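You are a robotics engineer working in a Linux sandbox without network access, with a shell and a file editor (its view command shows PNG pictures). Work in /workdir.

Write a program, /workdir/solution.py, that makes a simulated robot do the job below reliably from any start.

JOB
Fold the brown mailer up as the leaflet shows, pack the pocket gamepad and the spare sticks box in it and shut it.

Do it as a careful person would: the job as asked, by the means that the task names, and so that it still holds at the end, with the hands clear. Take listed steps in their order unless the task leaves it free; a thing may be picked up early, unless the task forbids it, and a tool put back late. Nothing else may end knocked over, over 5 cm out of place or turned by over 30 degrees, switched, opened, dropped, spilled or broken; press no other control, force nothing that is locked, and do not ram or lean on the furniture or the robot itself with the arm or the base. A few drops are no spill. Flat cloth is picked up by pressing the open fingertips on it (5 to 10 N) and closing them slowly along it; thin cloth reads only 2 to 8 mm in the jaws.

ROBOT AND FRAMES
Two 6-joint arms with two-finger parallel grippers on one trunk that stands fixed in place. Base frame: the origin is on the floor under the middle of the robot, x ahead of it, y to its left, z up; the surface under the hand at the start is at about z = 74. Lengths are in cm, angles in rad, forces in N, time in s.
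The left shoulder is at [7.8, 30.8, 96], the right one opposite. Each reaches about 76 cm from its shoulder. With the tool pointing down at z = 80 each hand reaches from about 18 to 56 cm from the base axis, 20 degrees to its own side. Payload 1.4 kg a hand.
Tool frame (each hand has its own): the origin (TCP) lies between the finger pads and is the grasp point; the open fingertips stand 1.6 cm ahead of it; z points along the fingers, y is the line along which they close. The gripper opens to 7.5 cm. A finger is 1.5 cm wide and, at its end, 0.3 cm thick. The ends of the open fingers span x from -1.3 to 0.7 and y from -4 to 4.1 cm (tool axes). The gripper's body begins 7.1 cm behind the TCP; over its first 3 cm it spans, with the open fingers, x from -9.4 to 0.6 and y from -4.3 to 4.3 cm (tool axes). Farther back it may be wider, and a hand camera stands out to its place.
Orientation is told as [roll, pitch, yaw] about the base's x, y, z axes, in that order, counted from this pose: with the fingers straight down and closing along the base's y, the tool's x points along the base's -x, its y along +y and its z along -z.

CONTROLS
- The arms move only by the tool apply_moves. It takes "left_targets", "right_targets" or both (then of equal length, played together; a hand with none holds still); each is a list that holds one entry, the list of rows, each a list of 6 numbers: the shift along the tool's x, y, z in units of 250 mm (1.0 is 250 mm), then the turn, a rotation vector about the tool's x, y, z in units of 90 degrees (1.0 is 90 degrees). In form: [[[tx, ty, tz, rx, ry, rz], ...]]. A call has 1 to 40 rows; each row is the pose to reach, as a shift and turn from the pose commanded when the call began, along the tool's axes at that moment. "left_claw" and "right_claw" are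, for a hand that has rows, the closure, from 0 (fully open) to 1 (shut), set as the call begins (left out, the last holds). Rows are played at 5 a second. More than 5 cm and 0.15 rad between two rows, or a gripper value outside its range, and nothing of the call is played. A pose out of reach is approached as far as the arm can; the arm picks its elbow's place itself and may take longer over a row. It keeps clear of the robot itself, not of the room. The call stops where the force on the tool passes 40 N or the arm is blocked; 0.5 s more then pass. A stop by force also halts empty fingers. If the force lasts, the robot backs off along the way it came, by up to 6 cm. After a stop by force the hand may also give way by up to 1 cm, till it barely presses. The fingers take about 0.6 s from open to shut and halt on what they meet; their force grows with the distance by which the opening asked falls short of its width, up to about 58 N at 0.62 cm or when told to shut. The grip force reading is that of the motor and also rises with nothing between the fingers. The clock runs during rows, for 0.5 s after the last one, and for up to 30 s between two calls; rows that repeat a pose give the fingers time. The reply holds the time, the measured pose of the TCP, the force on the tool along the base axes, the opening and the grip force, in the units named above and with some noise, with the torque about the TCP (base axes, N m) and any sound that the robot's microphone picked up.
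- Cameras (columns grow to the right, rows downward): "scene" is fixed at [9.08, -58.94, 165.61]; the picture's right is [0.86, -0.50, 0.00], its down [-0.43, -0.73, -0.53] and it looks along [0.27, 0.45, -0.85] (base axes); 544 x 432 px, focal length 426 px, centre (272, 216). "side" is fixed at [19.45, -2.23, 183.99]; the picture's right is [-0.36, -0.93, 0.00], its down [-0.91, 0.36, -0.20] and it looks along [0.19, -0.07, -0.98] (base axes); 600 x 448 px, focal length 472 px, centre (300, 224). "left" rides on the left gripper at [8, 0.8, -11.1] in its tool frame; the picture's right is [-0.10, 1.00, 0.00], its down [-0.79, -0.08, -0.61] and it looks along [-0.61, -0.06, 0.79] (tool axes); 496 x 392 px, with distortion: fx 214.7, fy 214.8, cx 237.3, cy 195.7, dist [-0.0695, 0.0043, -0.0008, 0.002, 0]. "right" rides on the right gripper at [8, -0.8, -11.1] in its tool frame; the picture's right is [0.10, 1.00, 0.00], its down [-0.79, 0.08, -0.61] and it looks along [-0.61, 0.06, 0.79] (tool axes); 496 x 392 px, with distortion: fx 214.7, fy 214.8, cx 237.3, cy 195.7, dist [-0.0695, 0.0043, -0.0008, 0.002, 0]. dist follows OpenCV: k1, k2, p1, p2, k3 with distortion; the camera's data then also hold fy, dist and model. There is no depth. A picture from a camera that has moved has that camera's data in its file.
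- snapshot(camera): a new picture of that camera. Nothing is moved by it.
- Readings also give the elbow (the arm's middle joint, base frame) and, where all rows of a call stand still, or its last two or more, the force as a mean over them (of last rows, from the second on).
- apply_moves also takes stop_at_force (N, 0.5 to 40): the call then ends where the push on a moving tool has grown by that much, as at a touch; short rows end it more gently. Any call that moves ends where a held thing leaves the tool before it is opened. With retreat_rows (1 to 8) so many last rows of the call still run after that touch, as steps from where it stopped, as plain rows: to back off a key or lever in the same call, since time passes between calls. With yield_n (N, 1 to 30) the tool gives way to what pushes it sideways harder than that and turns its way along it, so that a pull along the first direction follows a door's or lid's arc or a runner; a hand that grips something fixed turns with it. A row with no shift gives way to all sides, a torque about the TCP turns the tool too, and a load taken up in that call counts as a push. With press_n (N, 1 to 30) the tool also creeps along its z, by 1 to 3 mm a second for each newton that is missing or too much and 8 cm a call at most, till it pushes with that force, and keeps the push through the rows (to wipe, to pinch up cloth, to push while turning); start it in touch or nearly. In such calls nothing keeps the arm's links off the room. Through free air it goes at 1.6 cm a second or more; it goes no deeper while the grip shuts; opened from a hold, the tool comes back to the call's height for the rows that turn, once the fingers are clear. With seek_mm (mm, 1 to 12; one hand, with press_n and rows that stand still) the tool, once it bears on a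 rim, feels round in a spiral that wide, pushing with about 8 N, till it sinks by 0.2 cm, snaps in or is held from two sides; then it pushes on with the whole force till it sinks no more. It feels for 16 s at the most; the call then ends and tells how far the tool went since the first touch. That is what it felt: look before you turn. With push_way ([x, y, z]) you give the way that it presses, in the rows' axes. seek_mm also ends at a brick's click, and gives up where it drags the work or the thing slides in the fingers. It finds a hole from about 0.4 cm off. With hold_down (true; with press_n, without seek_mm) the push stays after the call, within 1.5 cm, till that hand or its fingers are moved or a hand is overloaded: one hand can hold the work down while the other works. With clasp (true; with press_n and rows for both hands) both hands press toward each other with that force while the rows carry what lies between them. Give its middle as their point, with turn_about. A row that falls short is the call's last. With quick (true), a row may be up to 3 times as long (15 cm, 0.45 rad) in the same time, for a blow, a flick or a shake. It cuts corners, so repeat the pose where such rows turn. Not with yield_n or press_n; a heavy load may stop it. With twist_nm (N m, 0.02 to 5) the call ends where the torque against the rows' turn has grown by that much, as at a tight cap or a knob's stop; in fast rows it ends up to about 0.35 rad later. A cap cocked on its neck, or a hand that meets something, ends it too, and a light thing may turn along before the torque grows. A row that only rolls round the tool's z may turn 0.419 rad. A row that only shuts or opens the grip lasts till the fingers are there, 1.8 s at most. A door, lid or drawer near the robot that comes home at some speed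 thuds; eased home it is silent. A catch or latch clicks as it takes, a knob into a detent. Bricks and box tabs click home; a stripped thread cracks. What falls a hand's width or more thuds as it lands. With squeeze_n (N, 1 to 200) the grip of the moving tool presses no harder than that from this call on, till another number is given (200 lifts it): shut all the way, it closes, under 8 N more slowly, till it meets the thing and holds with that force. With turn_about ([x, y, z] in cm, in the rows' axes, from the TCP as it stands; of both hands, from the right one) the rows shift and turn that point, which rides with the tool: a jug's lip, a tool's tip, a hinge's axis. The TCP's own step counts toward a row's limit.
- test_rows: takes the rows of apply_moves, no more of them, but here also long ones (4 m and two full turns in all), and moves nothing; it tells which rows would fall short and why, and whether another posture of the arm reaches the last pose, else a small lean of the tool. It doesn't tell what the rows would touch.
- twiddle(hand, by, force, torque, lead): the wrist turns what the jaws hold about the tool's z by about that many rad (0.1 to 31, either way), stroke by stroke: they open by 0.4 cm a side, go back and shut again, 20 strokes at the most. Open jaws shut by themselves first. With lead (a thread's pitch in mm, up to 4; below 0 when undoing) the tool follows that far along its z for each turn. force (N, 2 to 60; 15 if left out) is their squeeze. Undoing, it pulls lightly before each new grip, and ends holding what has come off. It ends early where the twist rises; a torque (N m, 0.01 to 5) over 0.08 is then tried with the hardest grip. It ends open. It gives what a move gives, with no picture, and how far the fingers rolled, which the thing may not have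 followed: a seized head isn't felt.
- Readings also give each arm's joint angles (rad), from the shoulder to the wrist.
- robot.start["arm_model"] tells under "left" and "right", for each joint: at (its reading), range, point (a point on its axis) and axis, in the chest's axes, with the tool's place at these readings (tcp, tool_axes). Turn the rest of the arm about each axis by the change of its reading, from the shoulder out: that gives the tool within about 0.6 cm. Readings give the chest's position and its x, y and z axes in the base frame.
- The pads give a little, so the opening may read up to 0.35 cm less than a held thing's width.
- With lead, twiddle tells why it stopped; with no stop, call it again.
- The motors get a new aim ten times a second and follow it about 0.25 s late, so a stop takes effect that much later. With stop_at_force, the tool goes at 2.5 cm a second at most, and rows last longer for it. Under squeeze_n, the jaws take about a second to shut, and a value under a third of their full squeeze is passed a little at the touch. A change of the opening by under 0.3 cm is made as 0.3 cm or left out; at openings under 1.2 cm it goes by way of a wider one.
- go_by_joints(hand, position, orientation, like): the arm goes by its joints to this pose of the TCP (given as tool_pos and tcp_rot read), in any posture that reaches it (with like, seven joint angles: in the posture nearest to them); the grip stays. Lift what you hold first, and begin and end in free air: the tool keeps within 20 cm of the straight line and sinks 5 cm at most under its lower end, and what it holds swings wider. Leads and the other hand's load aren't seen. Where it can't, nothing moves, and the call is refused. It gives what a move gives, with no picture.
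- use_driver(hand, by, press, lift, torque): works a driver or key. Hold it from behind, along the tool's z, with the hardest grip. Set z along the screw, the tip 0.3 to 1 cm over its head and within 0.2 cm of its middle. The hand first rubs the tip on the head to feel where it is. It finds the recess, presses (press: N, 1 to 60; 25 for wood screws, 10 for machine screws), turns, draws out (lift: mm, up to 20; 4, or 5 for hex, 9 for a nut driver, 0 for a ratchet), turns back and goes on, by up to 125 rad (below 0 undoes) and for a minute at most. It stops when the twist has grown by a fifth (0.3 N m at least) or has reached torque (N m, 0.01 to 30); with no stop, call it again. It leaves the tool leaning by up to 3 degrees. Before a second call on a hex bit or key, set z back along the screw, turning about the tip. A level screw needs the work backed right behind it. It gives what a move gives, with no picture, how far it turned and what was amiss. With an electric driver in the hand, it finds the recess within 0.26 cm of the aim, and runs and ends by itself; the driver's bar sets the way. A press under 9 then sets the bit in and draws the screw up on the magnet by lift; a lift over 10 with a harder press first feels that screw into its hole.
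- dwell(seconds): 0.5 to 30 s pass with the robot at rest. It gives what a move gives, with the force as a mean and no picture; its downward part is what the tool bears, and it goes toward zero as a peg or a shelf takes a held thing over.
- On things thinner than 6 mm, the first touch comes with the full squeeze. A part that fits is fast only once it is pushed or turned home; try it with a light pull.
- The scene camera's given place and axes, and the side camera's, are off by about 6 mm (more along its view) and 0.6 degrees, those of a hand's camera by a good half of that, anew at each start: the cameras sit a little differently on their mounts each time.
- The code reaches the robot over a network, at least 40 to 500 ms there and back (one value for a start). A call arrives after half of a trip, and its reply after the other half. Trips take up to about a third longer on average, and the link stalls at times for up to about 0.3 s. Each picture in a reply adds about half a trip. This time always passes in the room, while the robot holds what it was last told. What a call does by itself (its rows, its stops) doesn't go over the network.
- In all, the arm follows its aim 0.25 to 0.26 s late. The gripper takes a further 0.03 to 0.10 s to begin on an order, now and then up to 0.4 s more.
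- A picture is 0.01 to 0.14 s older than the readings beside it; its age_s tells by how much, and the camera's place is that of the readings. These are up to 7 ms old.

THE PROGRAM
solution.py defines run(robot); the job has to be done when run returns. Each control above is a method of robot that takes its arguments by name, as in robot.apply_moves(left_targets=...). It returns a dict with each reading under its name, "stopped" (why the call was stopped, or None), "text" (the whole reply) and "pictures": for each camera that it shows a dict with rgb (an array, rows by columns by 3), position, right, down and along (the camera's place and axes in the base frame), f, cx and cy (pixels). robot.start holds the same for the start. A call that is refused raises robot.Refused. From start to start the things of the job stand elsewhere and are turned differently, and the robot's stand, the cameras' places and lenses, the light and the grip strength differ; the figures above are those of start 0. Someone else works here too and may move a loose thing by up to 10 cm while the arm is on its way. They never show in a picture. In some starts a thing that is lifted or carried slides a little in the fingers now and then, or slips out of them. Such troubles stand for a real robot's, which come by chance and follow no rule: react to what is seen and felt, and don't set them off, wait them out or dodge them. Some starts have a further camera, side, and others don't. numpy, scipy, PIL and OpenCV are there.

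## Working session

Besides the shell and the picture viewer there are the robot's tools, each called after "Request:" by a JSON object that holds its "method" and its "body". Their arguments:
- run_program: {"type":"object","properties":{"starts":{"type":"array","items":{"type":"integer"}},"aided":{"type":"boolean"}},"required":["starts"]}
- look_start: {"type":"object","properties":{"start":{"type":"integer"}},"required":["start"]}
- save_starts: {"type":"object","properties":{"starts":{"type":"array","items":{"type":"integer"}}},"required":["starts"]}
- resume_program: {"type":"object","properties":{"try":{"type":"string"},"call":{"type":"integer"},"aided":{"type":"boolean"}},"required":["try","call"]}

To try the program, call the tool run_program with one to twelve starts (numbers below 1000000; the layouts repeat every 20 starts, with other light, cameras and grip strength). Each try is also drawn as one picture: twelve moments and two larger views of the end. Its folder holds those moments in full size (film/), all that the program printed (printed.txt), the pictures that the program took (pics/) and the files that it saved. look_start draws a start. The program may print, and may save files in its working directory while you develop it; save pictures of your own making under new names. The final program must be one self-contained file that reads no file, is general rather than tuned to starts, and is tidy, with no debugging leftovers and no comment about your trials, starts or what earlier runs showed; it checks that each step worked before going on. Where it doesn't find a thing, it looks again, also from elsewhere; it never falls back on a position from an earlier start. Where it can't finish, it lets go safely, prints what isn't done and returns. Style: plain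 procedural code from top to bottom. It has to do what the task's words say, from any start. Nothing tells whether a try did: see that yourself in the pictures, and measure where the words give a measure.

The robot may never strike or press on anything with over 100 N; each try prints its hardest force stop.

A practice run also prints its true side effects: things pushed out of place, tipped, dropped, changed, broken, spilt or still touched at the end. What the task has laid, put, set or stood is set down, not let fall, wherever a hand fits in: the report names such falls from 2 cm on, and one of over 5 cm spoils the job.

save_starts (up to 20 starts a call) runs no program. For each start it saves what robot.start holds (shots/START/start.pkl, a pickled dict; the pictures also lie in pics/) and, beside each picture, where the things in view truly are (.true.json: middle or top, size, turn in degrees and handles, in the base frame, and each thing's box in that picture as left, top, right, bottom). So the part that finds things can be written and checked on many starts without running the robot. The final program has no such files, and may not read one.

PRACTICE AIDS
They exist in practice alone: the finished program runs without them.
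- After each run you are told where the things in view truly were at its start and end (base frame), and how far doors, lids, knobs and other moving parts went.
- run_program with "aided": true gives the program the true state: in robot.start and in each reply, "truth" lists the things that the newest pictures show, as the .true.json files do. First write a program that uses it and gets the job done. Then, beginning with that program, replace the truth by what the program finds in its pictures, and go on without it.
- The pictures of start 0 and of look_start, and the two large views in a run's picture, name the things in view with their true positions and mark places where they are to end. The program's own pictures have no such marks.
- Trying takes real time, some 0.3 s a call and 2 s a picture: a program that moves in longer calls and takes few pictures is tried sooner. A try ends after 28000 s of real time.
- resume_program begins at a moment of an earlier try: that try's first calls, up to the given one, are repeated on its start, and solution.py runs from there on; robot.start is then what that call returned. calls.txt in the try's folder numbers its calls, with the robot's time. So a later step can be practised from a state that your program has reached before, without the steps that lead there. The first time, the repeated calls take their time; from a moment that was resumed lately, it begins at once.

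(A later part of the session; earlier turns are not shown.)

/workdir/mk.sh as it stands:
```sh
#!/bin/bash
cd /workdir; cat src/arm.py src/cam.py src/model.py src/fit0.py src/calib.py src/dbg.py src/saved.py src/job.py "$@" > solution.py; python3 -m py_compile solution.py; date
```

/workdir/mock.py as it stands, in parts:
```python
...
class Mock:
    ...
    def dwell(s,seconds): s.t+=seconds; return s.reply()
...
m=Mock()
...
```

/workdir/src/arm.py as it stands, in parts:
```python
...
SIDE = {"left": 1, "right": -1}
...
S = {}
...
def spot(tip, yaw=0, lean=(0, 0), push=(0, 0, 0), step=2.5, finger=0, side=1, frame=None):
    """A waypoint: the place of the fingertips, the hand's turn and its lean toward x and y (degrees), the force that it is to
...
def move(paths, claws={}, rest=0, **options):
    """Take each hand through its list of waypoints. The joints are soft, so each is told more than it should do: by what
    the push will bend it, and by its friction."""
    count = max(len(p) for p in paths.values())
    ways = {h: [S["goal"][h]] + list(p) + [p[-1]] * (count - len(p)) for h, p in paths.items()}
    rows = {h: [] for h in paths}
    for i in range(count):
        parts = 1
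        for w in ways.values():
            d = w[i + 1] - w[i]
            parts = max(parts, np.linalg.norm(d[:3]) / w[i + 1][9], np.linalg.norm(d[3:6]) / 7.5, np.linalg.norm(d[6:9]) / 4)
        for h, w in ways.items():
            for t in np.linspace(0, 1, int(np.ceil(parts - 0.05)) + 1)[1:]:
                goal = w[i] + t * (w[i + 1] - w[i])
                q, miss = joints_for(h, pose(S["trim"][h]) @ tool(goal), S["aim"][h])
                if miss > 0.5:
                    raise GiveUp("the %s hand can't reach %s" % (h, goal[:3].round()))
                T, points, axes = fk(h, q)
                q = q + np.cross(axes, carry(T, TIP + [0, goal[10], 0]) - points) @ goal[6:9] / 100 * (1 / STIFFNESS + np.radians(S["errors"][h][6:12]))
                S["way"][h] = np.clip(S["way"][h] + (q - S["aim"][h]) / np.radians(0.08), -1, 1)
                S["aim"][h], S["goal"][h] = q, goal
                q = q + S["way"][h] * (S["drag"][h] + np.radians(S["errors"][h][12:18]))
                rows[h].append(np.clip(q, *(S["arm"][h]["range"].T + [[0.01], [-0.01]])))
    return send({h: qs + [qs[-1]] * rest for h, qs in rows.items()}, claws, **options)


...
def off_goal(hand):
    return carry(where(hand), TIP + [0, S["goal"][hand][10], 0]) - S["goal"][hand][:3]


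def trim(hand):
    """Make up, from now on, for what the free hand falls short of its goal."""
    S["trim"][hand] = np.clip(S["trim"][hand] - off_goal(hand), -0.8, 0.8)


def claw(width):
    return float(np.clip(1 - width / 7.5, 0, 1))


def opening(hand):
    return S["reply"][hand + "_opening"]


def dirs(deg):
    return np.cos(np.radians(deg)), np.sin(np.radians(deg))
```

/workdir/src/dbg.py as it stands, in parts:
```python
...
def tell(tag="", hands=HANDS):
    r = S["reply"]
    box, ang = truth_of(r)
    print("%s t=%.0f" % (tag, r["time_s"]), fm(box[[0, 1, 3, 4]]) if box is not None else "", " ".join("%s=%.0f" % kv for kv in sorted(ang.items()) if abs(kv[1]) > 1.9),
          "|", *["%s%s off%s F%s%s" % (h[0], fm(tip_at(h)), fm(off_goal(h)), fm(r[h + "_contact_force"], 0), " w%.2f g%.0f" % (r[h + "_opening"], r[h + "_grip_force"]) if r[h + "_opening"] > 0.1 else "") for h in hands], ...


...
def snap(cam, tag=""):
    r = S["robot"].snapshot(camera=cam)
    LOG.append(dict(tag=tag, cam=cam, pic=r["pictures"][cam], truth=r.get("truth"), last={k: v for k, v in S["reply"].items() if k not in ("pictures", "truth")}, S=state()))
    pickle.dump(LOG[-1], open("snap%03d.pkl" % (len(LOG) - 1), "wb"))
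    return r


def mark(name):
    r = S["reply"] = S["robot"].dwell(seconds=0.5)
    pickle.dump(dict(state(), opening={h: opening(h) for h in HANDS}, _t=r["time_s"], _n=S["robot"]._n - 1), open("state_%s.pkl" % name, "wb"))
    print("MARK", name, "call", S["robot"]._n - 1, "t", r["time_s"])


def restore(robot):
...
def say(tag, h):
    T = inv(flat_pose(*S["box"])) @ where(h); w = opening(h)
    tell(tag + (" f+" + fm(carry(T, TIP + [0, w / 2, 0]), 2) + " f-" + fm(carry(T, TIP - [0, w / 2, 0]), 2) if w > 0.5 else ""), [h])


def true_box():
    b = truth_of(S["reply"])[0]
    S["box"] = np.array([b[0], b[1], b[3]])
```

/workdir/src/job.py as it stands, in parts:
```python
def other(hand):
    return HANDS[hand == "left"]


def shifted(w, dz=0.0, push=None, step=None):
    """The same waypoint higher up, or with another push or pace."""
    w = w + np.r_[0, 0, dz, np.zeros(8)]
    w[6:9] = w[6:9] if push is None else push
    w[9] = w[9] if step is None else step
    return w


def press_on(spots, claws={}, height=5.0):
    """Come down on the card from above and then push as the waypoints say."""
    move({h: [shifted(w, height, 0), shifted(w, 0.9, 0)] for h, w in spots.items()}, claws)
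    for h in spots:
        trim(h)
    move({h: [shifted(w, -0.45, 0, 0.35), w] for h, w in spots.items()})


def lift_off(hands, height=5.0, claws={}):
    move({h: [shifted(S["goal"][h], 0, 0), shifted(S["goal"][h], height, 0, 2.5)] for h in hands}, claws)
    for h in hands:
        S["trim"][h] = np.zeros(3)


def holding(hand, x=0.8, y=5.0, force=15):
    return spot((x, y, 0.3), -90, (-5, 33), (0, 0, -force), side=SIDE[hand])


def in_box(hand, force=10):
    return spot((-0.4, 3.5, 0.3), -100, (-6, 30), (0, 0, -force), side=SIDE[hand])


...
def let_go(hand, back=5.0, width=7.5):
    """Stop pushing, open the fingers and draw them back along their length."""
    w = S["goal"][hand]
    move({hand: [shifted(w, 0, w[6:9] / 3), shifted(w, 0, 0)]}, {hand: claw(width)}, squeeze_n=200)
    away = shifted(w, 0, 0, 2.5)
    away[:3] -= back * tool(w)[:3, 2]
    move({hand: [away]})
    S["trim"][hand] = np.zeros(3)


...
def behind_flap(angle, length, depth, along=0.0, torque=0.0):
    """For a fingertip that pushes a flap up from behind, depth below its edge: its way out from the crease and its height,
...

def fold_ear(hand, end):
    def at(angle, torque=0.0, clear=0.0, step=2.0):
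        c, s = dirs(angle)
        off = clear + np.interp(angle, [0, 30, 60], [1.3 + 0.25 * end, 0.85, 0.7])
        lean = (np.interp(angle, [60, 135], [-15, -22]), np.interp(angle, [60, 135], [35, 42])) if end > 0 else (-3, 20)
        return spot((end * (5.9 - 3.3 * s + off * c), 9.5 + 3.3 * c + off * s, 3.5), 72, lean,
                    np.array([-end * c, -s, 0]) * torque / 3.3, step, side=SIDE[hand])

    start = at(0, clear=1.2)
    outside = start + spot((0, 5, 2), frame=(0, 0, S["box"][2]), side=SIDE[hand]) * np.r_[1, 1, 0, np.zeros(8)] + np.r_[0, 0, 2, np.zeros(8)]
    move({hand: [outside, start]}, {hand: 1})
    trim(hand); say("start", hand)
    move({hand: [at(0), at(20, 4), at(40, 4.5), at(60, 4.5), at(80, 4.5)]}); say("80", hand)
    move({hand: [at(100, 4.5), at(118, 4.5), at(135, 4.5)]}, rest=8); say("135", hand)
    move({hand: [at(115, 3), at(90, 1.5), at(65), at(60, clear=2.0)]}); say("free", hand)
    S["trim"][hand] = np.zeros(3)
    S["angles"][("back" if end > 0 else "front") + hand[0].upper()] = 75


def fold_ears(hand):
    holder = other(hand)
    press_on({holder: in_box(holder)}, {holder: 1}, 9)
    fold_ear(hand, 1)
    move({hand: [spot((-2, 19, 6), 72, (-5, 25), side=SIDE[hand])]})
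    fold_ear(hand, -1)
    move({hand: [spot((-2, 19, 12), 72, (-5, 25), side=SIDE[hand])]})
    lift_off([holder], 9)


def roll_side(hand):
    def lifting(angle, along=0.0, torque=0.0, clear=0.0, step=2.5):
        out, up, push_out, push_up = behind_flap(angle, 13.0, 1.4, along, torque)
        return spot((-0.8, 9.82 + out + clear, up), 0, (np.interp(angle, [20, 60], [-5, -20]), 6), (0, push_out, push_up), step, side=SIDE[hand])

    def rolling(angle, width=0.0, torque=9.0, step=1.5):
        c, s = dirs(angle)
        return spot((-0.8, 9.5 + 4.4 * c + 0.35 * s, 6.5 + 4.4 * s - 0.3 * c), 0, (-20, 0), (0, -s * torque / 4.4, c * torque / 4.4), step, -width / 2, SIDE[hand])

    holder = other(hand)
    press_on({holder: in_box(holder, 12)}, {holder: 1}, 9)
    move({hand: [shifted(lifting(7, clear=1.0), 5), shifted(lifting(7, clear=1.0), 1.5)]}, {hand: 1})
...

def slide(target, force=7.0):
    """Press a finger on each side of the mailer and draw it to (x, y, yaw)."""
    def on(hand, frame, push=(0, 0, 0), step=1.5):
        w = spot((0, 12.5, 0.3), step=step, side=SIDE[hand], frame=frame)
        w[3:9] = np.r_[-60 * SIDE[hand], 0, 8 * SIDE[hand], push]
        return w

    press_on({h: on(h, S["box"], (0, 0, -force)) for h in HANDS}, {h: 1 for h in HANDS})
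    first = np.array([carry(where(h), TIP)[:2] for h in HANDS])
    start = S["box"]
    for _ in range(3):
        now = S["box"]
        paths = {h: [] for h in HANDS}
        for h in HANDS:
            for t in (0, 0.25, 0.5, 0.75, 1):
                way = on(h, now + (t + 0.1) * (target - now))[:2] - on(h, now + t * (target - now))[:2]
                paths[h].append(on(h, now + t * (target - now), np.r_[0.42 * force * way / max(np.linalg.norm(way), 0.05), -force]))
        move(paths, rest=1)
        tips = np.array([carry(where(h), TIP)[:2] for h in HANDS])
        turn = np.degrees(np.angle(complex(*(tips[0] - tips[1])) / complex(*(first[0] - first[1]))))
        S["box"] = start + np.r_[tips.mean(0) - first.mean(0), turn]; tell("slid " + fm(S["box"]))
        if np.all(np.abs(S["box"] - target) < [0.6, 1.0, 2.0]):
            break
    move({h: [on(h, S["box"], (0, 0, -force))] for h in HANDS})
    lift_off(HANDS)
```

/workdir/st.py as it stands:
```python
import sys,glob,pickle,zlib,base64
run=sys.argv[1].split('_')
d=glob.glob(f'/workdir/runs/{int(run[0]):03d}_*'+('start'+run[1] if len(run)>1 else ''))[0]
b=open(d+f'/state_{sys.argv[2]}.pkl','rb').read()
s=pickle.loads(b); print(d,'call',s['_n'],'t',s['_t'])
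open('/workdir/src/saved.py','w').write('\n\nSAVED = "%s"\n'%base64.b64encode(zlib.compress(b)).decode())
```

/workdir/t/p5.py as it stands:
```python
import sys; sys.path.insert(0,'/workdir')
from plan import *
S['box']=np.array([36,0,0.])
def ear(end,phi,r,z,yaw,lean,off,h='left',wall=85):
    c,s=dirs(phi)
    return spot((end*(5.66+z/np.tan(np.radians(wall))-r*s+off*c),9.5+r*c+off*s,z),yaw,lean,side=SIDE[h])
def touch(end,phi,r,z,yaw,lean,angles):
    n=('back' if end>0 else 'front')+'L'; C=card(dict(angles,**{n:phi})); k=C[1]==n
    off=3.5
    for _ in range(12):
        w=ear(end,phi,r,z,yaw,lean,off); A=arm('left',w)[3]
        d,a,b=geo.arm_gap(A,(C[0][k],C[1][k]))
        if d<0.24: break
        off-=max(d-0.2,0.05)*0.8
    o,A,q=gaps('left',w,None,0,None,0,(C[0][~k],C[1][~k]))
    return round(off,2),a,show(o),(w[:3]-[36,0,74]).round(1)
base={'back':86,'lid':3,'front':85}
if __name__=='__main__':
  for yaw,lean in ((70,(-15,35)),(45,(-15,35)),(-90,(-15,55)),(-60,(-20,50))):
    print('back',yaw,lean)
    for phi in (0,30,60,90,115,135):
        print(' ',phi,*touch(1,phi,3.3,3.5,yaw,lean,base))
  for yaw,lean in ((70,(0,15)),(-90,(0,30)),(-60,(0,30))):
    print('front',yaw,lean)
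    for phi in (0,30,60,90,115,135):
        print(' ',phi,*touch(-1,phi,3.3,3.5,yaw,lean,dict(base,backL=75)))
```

Request:
{"method": "resume_program", "body": {"try": "034_start12", "call": 96, "aided": true}}

```text
start 12: the program ran to its end; ended at 432 s after 103 calls; force stops 0; side effects: none; picture: runs/036_start12/film.png
truly, at the start (base frame, cm): brown mailer middle [32.8, -0.5, 74.1], turned -87.0 degrees; pocket gamepad middle [43.8, 21.8, 74.8], turned -158.0 degrees; brown mailer inside top [33.2, -0.5, 74.3], turned -87.0 degrees; spare sticks box middle [45.4, -32.0, 75.0], turned -119.0 degrees; brown mailer right wall top middle [33.5, -17.0, 74.1], turned to 0.0 degrees (shut 90.0, open 0.0); brown mailer right inner wall middle [33.6, -20.4, 74.1], turned to 0.0 degrees (shut 90.0, open 0.0); brown mailer left wall top middle [32.0, 15.9, 74.1], turned to 0.0 degrees (shut 90.0, open 0.0); brown mailer right outer wall middle [33.3, -13.5, 74.1], turned to -0.0 degrees (shut 90.0, open 0.0); brown mailer left inner wall middle [31.9, 19.4, 74.1], turned to 0.0 degrees (shut 90.0, open 0.0); brown mailer left outer wall middle [32.2, 12.5, 74.1], turned to -0.0 degrees (shut 90.0, open 0.0); brown mailer left back ear middle [40.9, 11.8, 74.1], turned to 0.0 degrees (shut 90.0, open 0.0); brown mailer right back ear middle [41.9, -12.1, 74.1], turned to 0.0 degrees (shut 90.0, open 0.0); brown mailer right front ear middle [24.6, -12.9, 74.1], turned to -0.0 degrees (shut 90.0, open 0.0); brown mailer left front ear middle [23.6, 11.1, 74.1], turned to -0.0 degrees (shut 90.0, open 0.0); brown mailer left lid wing middle [49.8, 11.3, 74.1], turned to 0.0 degrees (shut 90.0, open 0.0); brown mailer right lid wing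 middle [50.7, -10.8, 74.1], turned to 0.0 degrees (shut 90.0, open 0.0)
truly, at the end (base frame, cm): brown mailer middle [39.0, -2.7, 74.1], turned -90.0 degrees; pocket gamepad middle [46.7, 22.2, 74.8], turned -157.0 degrees; brown mailer inside top [39.4, -2.7, 74.3], turned -90.0 degrees; spare sticks box middle [45.4, -32.0, 75.0], turned -119.0 degrees; brown mailer left inner wall middle [38.9, 17.0, 75.3], turned to 21.5 degrees (shut 90.0, open 0.0); brown mailer right inner wall middle [39.1, -22.6, 74.3], turned to 0.0 degrees (shut 90.0, open 0.0); brown mailer right front ear middle [33.1, -14.7, 77.2], turned to 7.4 degrees (shut 90.0, open 0.0); brown mailer left front ear middle [33.0, 9.3, 77.2], turned to 8.1 degrees (shut 90.0, open 0.0); brown mailer right wall top middle [39.1, -19.2, 74.2], turned to 1.1 degrees (shut 90.0, open 0.0); brown mailer left wall top middle [39.0, 13.8, 74.2], turned to -0.6 degrees (shut 90.0, open 0.0); brown mailer right outer wall middle [39.1, -15.7, 74.2], turned to 0.3 degrees (shut 90.0, open 0.0); brown mailer right lid wing middle [48.9, -13.7, 85.2], turned to 1.0 degrees (shut 90.0, open 0.0); brown mailer right back ear middle [43.5, -12.9, 77.8], turned to 71.3 degrees (shut 90.0, open 0.0); brown mailer left outer wall middle [39.0, 10.3, 74.2], turned to 0.1 degrees (shut 90.0, open 0.0); brown mailer left back ear middle [43.5, 7.7, 77.8], turned to 69.4 degrees (shut 90.0, open 0.0); brown mailer left lid wing middle [48.8, 8.4, 85.2], turned to 0.0 degrees (shut 90.0, open 0.0)
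truly, parts that move: brown mailer right wall top turns from 90 (shut) to 0 (open) degrees: 0 at the start, -0.1 to 1.9 on the way, 1.1 at the end; brown mailer right inner wall turns from 90 (shut) to 0 (open) degrees: 0 at the start, -0.1 to 0.1 on the way, 0 at the end; brown mailer left wall top turns from 90 (shut) to 0 (open) degrees: 0 at the start, -0.6 to 5.8 on the way, -0.6 at the end; brown mailer right outer wall turns from 90 (shut) to 0 (open) degrees: -0 at the start, -2.5 to 0.6 on the way, 0.3 at the end; brown mailer left inner wall turns from 90 (shut) to 0 (open) degrees: 0 at the start, 0 to 49.3 on the way, 21.5 at the end; brown mailer left outer wall turns from 90 (shut) to 0 (open) degrees: -0 at the start, -1.6 to 3.6 on the way, 0.1 at the end; brown mailer left back ear turns from 90 (shut) to 0 (open) degrees: 0 at the start, -20.3 to 128.3 on the way, 69.4 at the end; brown mailer right back ear turns from 90 (shut) to 0 (open) degrees: 0 at the start, -0.9 to 131.7 on the way, 71.3 at the end
1.4,-0.9) F(-6,5,2)
free t=386 (38.8,-2.9,0.0,0.0) back=70 backL=70 backR=71 front=83 frontL=8 frontR=7 innerL=19 | l(-4.5,13.4,3.6) off(-0.1,-0.1,0.1) F(3,-1,-2)
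ears t=394 (38.8,-2.8,0.0,0.0) backL=69 backR=71 frontL=8 frontR=7 innerL=19 | l(-2.0,22.0,9.8) off(-0.0,-0.0,-0.2) F(-2,0,-0) r(-2.0,-19.9,12.0) off(-0.0,0.1,0.0) F(-0,0,-2)
MARK ears call 81 t 395.7
down t=404 (39.0,-2.7,0.0,0.0) back=70 backL=69 backR=71 front=83 frontL=8 frontR=7 innerL=19 | l(-0.8,23.3,0.4) off(-0.0,0.1,0.0) F(-2,1,-1)
20 t=406 (39.0,-2.7,0.0,0.0) back=70 backL=69 backR=71 front=81 frontL=8 frontR=7 innerL=33 outerL=4 topL=6 | l(-0.8,21.6,3.3) off(0.0,-0.9,0.1) F(-0,2,-2)
45 t=408 (39.0,-2.7,0.0,0.0) back=70 backL=69 backR=71 front=78 frontL=8 frontR=7 innerL=22 | l(-0.8,18.2,8.1) off(0.0,-1.2,0.2) F(3,-1,-0)
90 t=410 (39.0,-2.7,0.0,0.0) back=70 backL=69 backR=71 front=78 frontL=8 frontR=7 | l(-0.8,9.7,12.0) off(-0.0,-0.6,0.2) F(-3,3,-1)
130 t=412 (39.0,-2.7,0.0,0.0) back=70 backL=69 backR=71 front=78 frontL=8 frontR=7 | l(-1.0,6.0,9.9) off(-0.2,-0.9,-0.2) F(-2,2,0)
178 t=413 (39.0,-2.7,0.0,0.0) back=70 backL=69 backR=71 front=78 frontL=8 frontR=7 | l(-1.5,5.6,6.3) off(-0.7,0.4,-0.7) F(0,-0,2)
open f+(-1.66,11.88,6.29) f-(-1.70,5.84,6.12) t=415 (39.0,-2.7,0.0,0.0) back=70 backL=69 backR=71 front=78 frontL=8 frontR=7 innerL=22 | l(-1.7,5.9,6.1) off(-0.9,0.7,-0.8) F(2,-1,-1) w6.04 g0
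200 f+(-1.69,12.45,4.74) f-(-1.71,6.42,4.46) t=416 (39.0,-2.7,0.0,0.0) back=70 backL=69 backR=71 front=78 frontL=8 frontR=7 innerL=22 | l(-1.7,6.4,4.5) off(-0.9,1.2,-0.8) F(1,-1,0) w6.04 g0
222 f+(-1.76,11.95,3.15) f-(-1.75,7.73,2.90) t=417 (39.0,-2.7,0.0,0.0) back=70 backL=69 backR=71 front=78 frontL=8 frontR=7 innerL=22 | l(-1.8,7.7,2.9) off(-1.0,1.7,-0.9) F(0,0,1) w4.22 g0
240 f+(-1.37,11.01,2.52) f-(-1.37,8.17,2.40) t=419 (39.0,-2.7,0.0,0.0) back=70 backL=69 backR=71 front=78 frontL=8 frontR=7 innerL=22 | l(-1.4,8.2,2.4) off(-0.6,1.2,-0.4) F(-1,-0,1) w2.84 g0
pinch t=422 (39.0,-2.7,0.0,0.0) back=70 backL=69 backR=71 front=78 frontL=8 frontR=7 innerL=22 | l(-1.1,9.8,2.1) off(-0.3,0.3,-0.1) F(1,-2,-2)
free f+(-3.14,11.17,8.91) f-(-3.15,8.17,8.90) t=424 (39.0,-2.7,0.0,0.0) back=70 backL=69 backR=71 front=78 frontL=8 frontR=7 innerL=22 | l(-3.1,9.7,8.9) off(0.0,0.2,0.1) F(3,-2,-2) w3.00 g0
side t=431 (39.0,-2.7,0.0,0.0) backL=69 backR=71 frontL=8 frontR=7 innerL=22 | l(-2.1,20.1,12.0) off(-0.1,0.1,0.0) F(2,-1,-1) w3.00 g0 r(-2.2,-19.8,11.8) off(-0.2,0.2,-0.2) F(-0,1,-1)
MARK side call 103 t 432.0
```

```bash
cd /workdir; head -53 runs/036_start12/printed.txt | sed 's/,0.0) /) /' | cut -c1-215
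```

```text
down f+(-1.53,23.40,-0.32) f-(-1.54,15.91,-0.12) t=169 (35.8,-1.1,0.0) front=18 | l(-1.5,17.0,-0.2) off(-0.5,-0.0,-0.4) F(2,0,29) w7.49 g0
level 2.2 f+(-1.34,23.47,-0.12) f-(-1.34,15.98,0.09) t=170 (35.8,-1.1,0.0) front=18 | l(-1.3,17.1,0.1) off(-0.3,0.1,-0.2) F(1,-3,28) w7.49 g0
squeeze f+(-1.13,23.22,0.06) f-(-1.12,16.17,0.28) t=171 (35.8,-0.8,0.0) front=18 | l(-1.1,17.2,0.3) off(-0.1,0.2,-0.0) F(-1,3,26) w7.06 g7
top f+(-1.43,21.13,4.88) f-(-1.54,17.19,0.71) t=177 (35.6,-0.7,0.0) front=18 innerL=49 | l(-1.5,16.7,0.2) off(-0.5,0.6,-0.1) F(0,10,23) w5.74 g7
True
down f+(-1.69,-16.11,0.05) f-(-1.61,-23.53,0.02) t=188 (36.4,-2.0,2.0) front=18 innerL=21 | r(-1.7,-17.2,0.0) off(-0.7,-0.1,-0.2) F(2,7,30) w7.42 g0
level 3.9 f+(-1.65,-16.21,0.19) f-(-1.57,-23.63,0.09) t=189 (36.4,-2.0,2.0) front=18 innerL=21 | r(-1.6,-17.3,0.2) off(-0.6,-0.2,-0.1) F(-1,10,30) w7.42 g0
level 5.5 f+(-1.80,-16.26,0.26) f-(-1.72,-23.68,-0.03) t=190 (36.4,-2.0,2.0) front=18 innerL=21 | r(-1.8,-17.4,0.2) off(-0.8,-0.3,0.0) F(-0,9,32) w7.42 g0
squeeze f+(-1.63,-17.63,0.15) f-(-1.57,-23.50,0.13) t=191 (36.4,-2.0,2.0) front=18 innerL=21 | r(-1.6,-18.1,0.2) off(-0.6,-1.1,-0.1) F(-1,0,30) w5.87 g5
True
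sides t=202 (36.4,-2.1,2.0) front=18 innerL=21 | l(-0.1,16.2,11.9) off(-0.1,0.2,-0.1) F(3,-0,-0) w7.49 g0 r(-5.1,-16.1,12.0) off(-0.1,-0.1,-0.0) F(2,1,-1) w7.46 g0
MARK sides call 20 t 203.5
down t=213 (36.7,-2.3,1.0) back=41 front=17 innerL=21 | r(-13.2,-3.3,0.3) off(-0.8,-0.4,-0.0) F(-4,-1,2)
50 t=216 (37.1,-2.4,3.0) back=41 front=46 innerL=21 | r(-10.9,-3.8,3.1) off(-0.6,-0.8,-0.1) F(-5,-2,-3)
142 t=218 (37.1,-2.4,4.0) back=41 front=138 frontL=-4 frontR=-4 innerL=21 | r(-2.3,-3.5,3.3) off(0.2,-0.5,0.3) F(-8,-4,9)
held t=249 (37.1,-2.4,4.0) back=41 front=139 frontL=-8 frontR=-8 innerL=21 | r(-2.2,-3.5,3.3) off(0.3,-0.5,0.2) F(-5,-2,8)
free t=252 (37.1,-2.4,4.0) back=41 front=83 innerL=21 | r(-8.1,-2.8,10.8) off(0.3,0.3,0.2) F(-0,0,-2)
front t=261 (37.2,-2.5,4.0) innerL=21 | l(-0.2,17.0,8.8) off(-0.2,0.0,-0.2) F(0,0,2) r(2.1,-19.9,16.9) off(0.1,0.1,-0.1) F(-3,-1,-1)
MARK front call 33 t 262.7
over t=270 (37.4,-2.7,3.0) front=83 innerL=19 | r(19.3,-9.8,11.0) off(-0.3,-0.1,-0.7) F(-6,-2,-0)
down t=272 (37.4,-2.7,3.0) front=83 innerL=19 | r(19.2,-9.5,9.9) off(0.9,0.3,0.7) F(8,1,1)
begun t=274 (37.4,-2.7,3.0) back=54 front=83 innerL=19 tuck=-3 | r(16.5,-9.5,12.4) off(0.7,0.3,0.9) F(9,0,2)
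91 t=277 (37.4,-2.7,3.0) back=87 front=83 innerL=19 lid=5 | r(5.8,-9.5,15.1) off(0.1,0.3,0.5) F(7,2,1)
119 t=278 (37.4,-2.7,3.0) backL=-10 innerL=19 lid=7 | r(-1.0,-9.3,13.4) off(0.0,0.4,0.5) F(6,2,1)
147 t=280 (37.4,-2.7,3.0) backL=-20 front=83 innerL=19 lid=12 | r(-6.0,-9.4,8.8) off(0.3,0.4,0.6) F(5,1,2)
held t=311 (37.4,-2.7,3.0) backL=-20 front=83 innerL=19 lid=10 | r(-6.2,-9.4,8.8) off(0.1,0.4,0.6) F(3,0,0)
free t=314 (37.4,-2.7,3.0) back=81 backL=-9 front=83 innerL=19 | r(11.3,-9.7,19.5) off(0.3,0.1,0.3) F(2,0,-0)
back t=324 (37.4,-2.8,3.0) backL=-9 innerL=19 | l(-0.1,16.1,10.0) off(-0.1,0.1,0.0) F(2,-1,0) r(5.9,-20.9,8.8) off(-0.1,0.1,-0.2) F(0,1,2)
MARK back call 48 t 324.8
start t=332 (37.5,-2.9,3.0) back=80 backL=-9 front=83 | r(8.5,-12.8,3.4) off(-0.1,-0.0,-0.1) F(2,-1,0)
80 t=334 (37.5,-2.9,3.0) back=89 backL=-9 backR=82 front=83 | r(3.1,-10.8,3.4) off(0.3,-0.0,-0.1) F(0,-3,-0)
135 t=337 (37.5,-2.9,3.0) back=70 backL=-9 backR=132 front=83 | r(3.4,-7.6,3.6) off(0.3,0.1,0.1) F(1,-1,2)
free t=339 (37.5,-2.9,3.0) back=70 backL=-9 backR=72 front=83 | r(4.4,-13.4,3.5) off(0.0,0.1,0.0) F(-4,2,3)
start t=342 (37.5,-2.9,3.0) back=70 backL=-9 backR=72 front=83 | r(-8.4,-12.7,3.4) off(-0.3,0.1,-0.1) F(1,-1,2)
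80 t=344 (37.6,-2.9,4.0) back=70 backL=-9 backR=72 front=97 frontR=21 | r(-5.2,-11.5,3.1) off(-2.3,-0.9,-0.4) F(-8,-7,4)
135 t=347 (37.6,-2.9,4.0,1.0) back=70 backL=-9 backR=71 front=102 frontR=20 outerR=-2 | r(-6.0,-9.1,2.7) off(-2.9,-1.6,-0.8) F(0,-4,1)
free t=349 (37.9,-2.9,5.0) back=70 backL=-9 backR=71 front=91 frontR=12 | r(-5.0,-13.5,3.5) off(-0.6,-0.0,-0.0) F(2,1,-1)
ears t=355 (37.9,-3.0,5.0) back=70 backL=-9 backR=71 front=83 frontR=8 | l(-0.2,3.5,9.4) off(0.2,0.0,0.1) F(-0,-0,-2) r(-2.0,-19.0,11.9) off(0.0,0.0,-0.1) F(-1,0,-1)
start t=368 (38.0,-2.9,5.0) back=70 backL=-8 backR=71 front=83 frontR=8 innerL=19 | l(8.8,13.0,3.5) off(0.1,0.2,0.0) F(-2,0,2)
80 t=370 (38.0,-2.9,5.0) back=87 backL=78 backR=71 front=83 frontR=8 innerL=19 | l(2.7,10.7,3.4) off(-0.0,-0.1,-0.1) F(-0,2,2)
135 t=373 (38.0,-2.9,5.0) back=70 backL=128 backR=71 front=83 frontR=8 innerL=19 | l(3.5,7.6,3.5) off(0.4,-0.0,-0.0) F(-1,2,1)
free t=375 (38.0,-2.9,5.0) back=70 backL=70 backR=71 front=83 frontR=8 innerL=19 | l(4.3,13.6,3.3) off(-0.1,0.1,-0.2) F(-4,0,3)
start t=379 (38.0,-2.9,5.0) back=70 backL=70 backR=71 front=83 frontR=8 innerL=19 | l(-8.3,12.9,3.2) off(-0.2,0.0,-0.3) F(-1,2,2)
80 t=381 (38.0,-2.9,5.0) back=70 backL=70 backR=71 front=97 frontL=20 frontR=8 innerL=19 | l(-5.1,11.8,3.0) off(-2.4,0.9,-0.5) F(-6,7,2)
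135 t=384 (38.1,-3.0,5.0) back=70 backL=70 backR=71 front=100 frontL=20 frontR=7 innerL=19 | l(-6.1,9.3,2.6) off(-3.1,1.4,-0.9) F(-6,5,2)
free t=386 (38.8,-2.9,0.0) back=70 backL=70 backR=71 front=83 frontL=8 frontR=7 innerL=19 | l(-4.5,13.4,3.6) off(-0.1,-0.1,0.1) F(3,-1,-2)
ears t=394 (38.8,-2.8,0.0) backL=69 backR=71 frontL=8 frontR=7 innerL=19 | l(-2.0,22.0,9.8) off(-0.0,-0.0,-0.2) F(-2,0,-0) r(-2.0,-19.9,12.0) off(-0.0,0.1,0.0) F(-0,0,-2)
MARK ears call 81 t 395.7
down t=404 (39.0,-2.7,0.0) back=70 backL=69 backR=71 front=83 frontL=8 frontR=7 innerL=19 | l(-0.8,23.3,0.4) off(-0.0,0.1,0.0) F(-2,1,-1)
20 t=406 (39.0,-2.7,0.0) back=70 backL=69 backR=71 front=81 frontL=8 frontR=7 innerL=33 outerL=4 topL=6 | l(-0.8,21.6,3.3) off(0.0,-0.9,0.1) F(-0,2,-2)
45 t=408 (39.0,-2.7,0.0) back=70 backL=69 backR=71 front=78 frontL=8 frontR=7 innerL=22 | l(-0.8,18.2,8.1) off(0.0,-1.2,0.2) F(3,-1,-0)
90 t=410 (39.0,-2.7,0.0) back=70 backL=69 backR=71 front=78 frontL=8 frontR=7 | l(-0.8,9.7,12.0) off(-0.0,-0.6,0.2) F(-3,3,-1)
130 t=412 (39.0,-2.7,0.0) back=70 backL=69 backR=71 front=78 frontL=8 frontR=7 | l(-1.0,6.0,9.9) off(-0.2,-0.9,-0.2) F(-2,2,0)
```

```bash
cd /workdir; cat > t/p7.py <<'E'
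import sys; sys.path.insert(0,'/workdir'); sys.path.insert(0,'/workdir/t')
from p5 import *
base={'back':88,'lid':2,'front':88}
for end,tab in ((1,[(0,72,-8,33),(30,72,-12,35),(60,72,-15,35),(90,72,-18,38),(120,75,-24,40),(150,78,-32,38)]),
                (-1,[(0,72,-8,25),(30,72,-8,25),(60,72,-3,25),(90,72,0,25),(120,72,8,25),(150,72,14,25)])):
    for phi,yaw,lx,ly in tab:
        print(end,phi,*touch(end,phi,4.1,2.4,yaw,(lx,ly),dict(base,backL=88) if end<0 else base))
E
python3 t/p7.py
```

```text
1 0 1.32 f0+1 table 2.7 f2+1 card 2.2 f0+1/outerL [ 7.2 13.6  2.4]
1 30 0.74 f0+1 table 2.3 f2+1 card 1.8 f0+1/outerL [ 4.5 13.4  2.4]
1 60 0.7 f0+1 table 2.3 f2+1 card 1.8 f0+1/outerL [ 2.7 12.2  2.4]
1 90 0.65 f0+1 table 1.6 f2+1 card 1.6 f2+1/innerL [ 1.8 10.2  2.4]
1 120 0.57 f0-1 table 0.9 f2+1 card 0.9 f2+1/innerL [2.  7.9 2.4]
1 150 0.45 f0-1 reach 2.1 J5 table 0.8 f2+1 card 0.8 f2+1/innerL [3.4 6.2 2.4]
-1 0 0.51 f0-1 card 2.0 f0+1/outerL [-6.4 13.6  2.4]
-1 30 0.36 f0-1 card 1.9 f0+1/outerL [-4.1 13.2  2.4]
-1 60 0.62 f0-1 card 1.9 f0+1/outerL [-2.6 12.1  2.4]
-1 90 0.67 f0+1 card 1.9 f0+1/outerL [-1.8 10.2  2.4]
-1 120 0.8 f0+1 card 0.9 f1-1/backL [-1.9  8.1  2.4]
-1 150 0.79 f0+1 card 0.1 j6/wingL [-3.1  6.3  2.4]
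```

```bash
cd /workdir; python3 - <<'E'
s=open('src/job.py').read()
a=s.index('def fold_ear('); b=s.index('def slide')
s=s[:a]+'''def fold_ear(hand, end):
    def at(angle, torque=0.0, clear=0.0, step=2.0):
        c, s = dirs(angle)
        off = clear + np.interp(angle, [0, 30], [1.0 + 0.3 * end, 0.65])
        lean = [np.interp(angle, [0, 90, 150], v) for v in (([-8, -18, -33], [32, 34, 33]) if end > 0 else ([-8, 0, 5], [25, 25, 24]))]
        return spot((end * (5.95 - 4.1 * s + off * c), 9.5 + 4.1 * c + off * s, 2.4), 72, lean,
                    np.array([-end * c, -s, 0]) * torque / 4.5, step, side=SIDE[hand])

    start = at(0, clear=1.2)
    outside = start + spot((0, 4, 2), frame=(0, 0, S["box"][2]), side=SIDE[hand]) * np.r_[1, 1, 0, np.zeros(8)] + np.r_[0, 0, 3, np.zeros(8)]
    move({hand: [outside, start]}, {hand: 1})
    trim(hand)
    move({hand: [at(0), at(20, 4), at(40, 4.5), at(60, 4.5), at(80, 4.5)]}); say("80", hand)
    move({hand: [at(100, 4.5), at(118, 4.5), at(135, 4.5), at(152, 5)]}, rest=15); say("150", hand)
    move({hand: [at(135, 3.5), at(115, 2), at(95, 0.5), at(80, clear=0.5), at(75, clear=2.0)]}); say("free", hand)
    S["trim"][hand] = np.zeros(3)
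    S["angles"][("back" if end > 0 else "front") + hand[0].upper()] = 87


def fold_ears(hand):
    holder = other(hand)
    press_on({holder: in_box(holder)}, {holder: 1}, 9); true_box()
    fold_ear(hand, 1)
    move({hand: [spot((-2, 19, 7), 72, (-5, 25), side=SIDE[hand])]})
    fold_ear(hand, -1)
    move({hand: [spot((-2, 19, 12), 72, (-5, 25), side=SIDE[hand])]})
    lift_off([holder], 9)


def right_walls(hand):
    """Tip the front and back walls inward, so that they come to rest as upright as they can."""
    at = lambda tip, yaw, lean, push=0, step=2.5: spot(tip, yaw, lean, (push, 0, 0), step, side=SIDE[hand])
    move({hand: [at((-9.5, 8, 10), 72, (0, 10)), at((-9.5, 8, 4), 72, (0, 10)), at((-5.8, 8, 4), 72, (0, 10), 1.5, 1.0)]}, rest=2); say("front in", hand)
    move({hand: [at((-9, 8, 4), 72, (0, 10)), at((-9, 8, 9), 72, (0, 10)), at((0, 19, 10), 72, (0, 15)), at((11.5, 18, 10), 72, (0, 15)),
                 at((11.5, 10.3, 9), 72, (5, 15)), at((5.7, 10.3, 9), 72, (5, 15), -1, 1.0)]}, rest=2); say("back in", hand)
    move({hand: [at((9.5, 10.3, 9), 72, (5, 15)), at((9.5, 18, 10), 72, (0, 15)), at((0, 20, 10), 72, (0, 15))]}); say("free", hand)


def roll_side(hand):
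    def at(y, z, lean, push=(0, 0), step=1.5, width=0.0):
        return spot((-0.8, y, z), 0, (np.interp(y, [13, 18], [-20, -5]), lean), (0, *push), step, -width / 2, SIDE[hand])

    def inner(angle, along=0.0, torque=0.0, clear=0.0, step=1.0):
        out, up, *push = behind_flap(angle, 6.1, 1.6, along, torque)
        return at(16.5 + out + clear, up, 25, push, step)

    def outer(angle, along=2.5):
        out, up, *push = behind_flap(angle, 6.6, 1.3, along, 9)
        return at(9.6 + out, up, np.interp(angle, [20, 80], [25, 3]), push, 1.0)

    def rolling(angle, width=0.0, torque=8.0):
        c, s = dirs(angle)
        return at(9.5 + 4.4 * c + 0.35 * s, 6.5 + 4.4 * s - 0.3 * c, 0, (-s * torque / 4.4, c * torque / 4.4), width=width)

    move({hand: [shifted(inner(17, clear=1.3), 5, step=2.5), shifted(inner(17, clear=1.3), 1.5)]}, {hand: 1})
    trim(hand)
    move({hand: [inner(17, clear=1.3, step=0.7), inner(17)]}); say("down", hand)
    move({hand: [inner(17, 1.5), inner(30, 1.5, 3), inner(45, 1, 6), inner(62, 0.5, 7)]}); say("inner", hand)
    move({hand: [at(18.1, 2.2, 25, (-1.5, 0), 1.0), at(16.5, 0.5, 25, (-2, 0), 0.8)]}); say("under", hand)
    move({hand: [outer(a) for a in (12, 22, 33, 45)]}); say("45", hand)
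    move({hand: [outer(60, 2), outer(75, 1), outer(92, 0)]}); say("90", hand)
    move({hand: [at(10.1, 7.5, 0, (-1.5, 0)), at(9.6, 9.5, 0, (-1.5, 0)), rolling(112)]}); say("112", hand)
    move({hand: [rolling(135)]}); say("135", hand)
    move({hand: [rolling(a) for a in (157, 178)]}); say("178", hand)
    move({hand: [rolling(178, 6.0)]}, {hand: claw(6.0)}); say("open", hand)
    move({hand: [rolling(200, 6.0)]}); say("200", hand)
    move({hand: [rolling(222, 4.2)]}, {hand: claw(4.2)}); say("222", hand)
    move({hand: [rolling(240, 2.8, 5)]}, {hand: claw(2.8)}); say("240", hand)
    snap(hand)
    move({hand: [at(9.5, 2.2, 0)]}, {hand: 1}, rest=6, squeeze_n=25); say("pinch", hand)
    let_go(hand, 7, 3.0); say("free", hand)


'''+s[b:]
a=s.index('def lift_off'); b=s.index('def holding')
s=s[:a]+'''def settled(hand):
    """The hand's goal, moved to where its fingers stand, so that they drag nothing along as the push ends."""
    return S["goal"][hand] + np.r_[0.8 * off_goal(hand)[:2], np.zeros(9)]


def lift_off(hands, height=5.0, claws={}):
    move({h: [shifted(settled(h), 0, 0), shifted(settled(h), height, 0, 2.5)] for h in hands}, claws)
    for h in hands:
        S["trim"][h] = np.zeros(3)


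'''+s[b:]
s=s.replace('''    w = S["goal"][hand]
    move({hand: [shifted(w, 0, w[6:9] / 3), shifted(w, 0, 0)]}, {hand: claw(width)}, squeeze_n=200)
''','''    w = settled(hand)
    if np.any(w[6:9]):
        move({hand: [shifted(w, 0, (0, 0, -2))]}, {hand: claw(opening(hand) + 0.35)})
    move({hand: [shifted(w, 0, 0)] * 2}, {hand: claw(width)}, squeeze_n=200)
''')
open('src/job.py','w').write(s)
s=open('src/arm.py').read()
s=s.replace("parts = max(parts, np.linalg.norm(d[:3])","parts = max(parts, np.linalg.norm(d[:3])")
open('src/arm.py','w').write(s)
E
cat > src/e13.py <<'E'


def look(tag):
    snap("scene"); S["reply"] = S["robot"].dwell(seconds=0.5); tell(tag)


def run(robot):
    restore(robot)
    S["angles"].update(innerL=20)
    fold_ears("right")
    move({"left": [spot((-2, 22, 12), 0, (-10, 10)), spot((4, 21, 9), 72, (-10, 30))],
          "right": [spot((-2, 22, 12), 0, (-10, 10), side=-1), spot((0, 16, 10), -90, (-4, 31), side=-1)]})
    fold_ears("left")
    look("ears"); true_box()
    mark("ears")
    press_on({"right": in_box("right", 12)}, {"right": 1}, 9); true_box()
    right_walls("left")
    move({"left": [spot((-1, 24, 9), 0, (-5, 20))]})
    snap("left"); true_box()
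    mark("ready")
    roll_side("left")
    lift_off(["right"], 9)
    move({"right": [spot((-2, 20, 12), -90, (-4, 20), side=-1)], "left": [spot((-2, 20, 12), 0, (-20, 10))]})
    look("side"); true_box()
    mark("side")
E
cat > m.sh <<'E'
#!/bin/bash
cd /workdir; python3 mock.py 2>&1 | awk '/NEAR/{split($3,a,":"); k=a[1]" "$4" "$5" "$(NF-1)" "$NF; v=($4=="arms")?$5:$6; if(!(k in s)||v<m[k]){s[k]=$0;m[k]=v}; next} {print} END{for(k in s)print s[k] | "sort -k2n"}'
E
chmod +x m.sh; python3 st.py 36 back; ./mk.sh src/e13.py; ./m.sh
```

```text
/workdir/runs/036_start12 call 48 t 324.8
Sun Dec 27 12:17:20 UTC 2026
mock ok: time 125 calls 62
  NEAR 3 press_on:581<fold_ears:750 left card 0.7 plate front
  NEAR 11 fold_ear:742<fold_ears:753 right card 0.3 j6 wingR
  NEAR 17 press_on:581<fold_ears:750 right card 0.7 plate front
  NEAR 19 fold_ear:741<fold_ears:751 left card 0.6 f2+1 innerL
  NEAR 25 fold_ear:742<fold_ears:753 left card 0.3 j6 wingL
  NEAR 35 right_walls:762<run:843 left card 0.1 f1+1 wingL
  NEAR 44 roll_side:788<run:847 left card 0.7 f2-1 wingL
  NEAR 54 roll_side:798<run:847 arms 1.9 f2-1 f2-1
```

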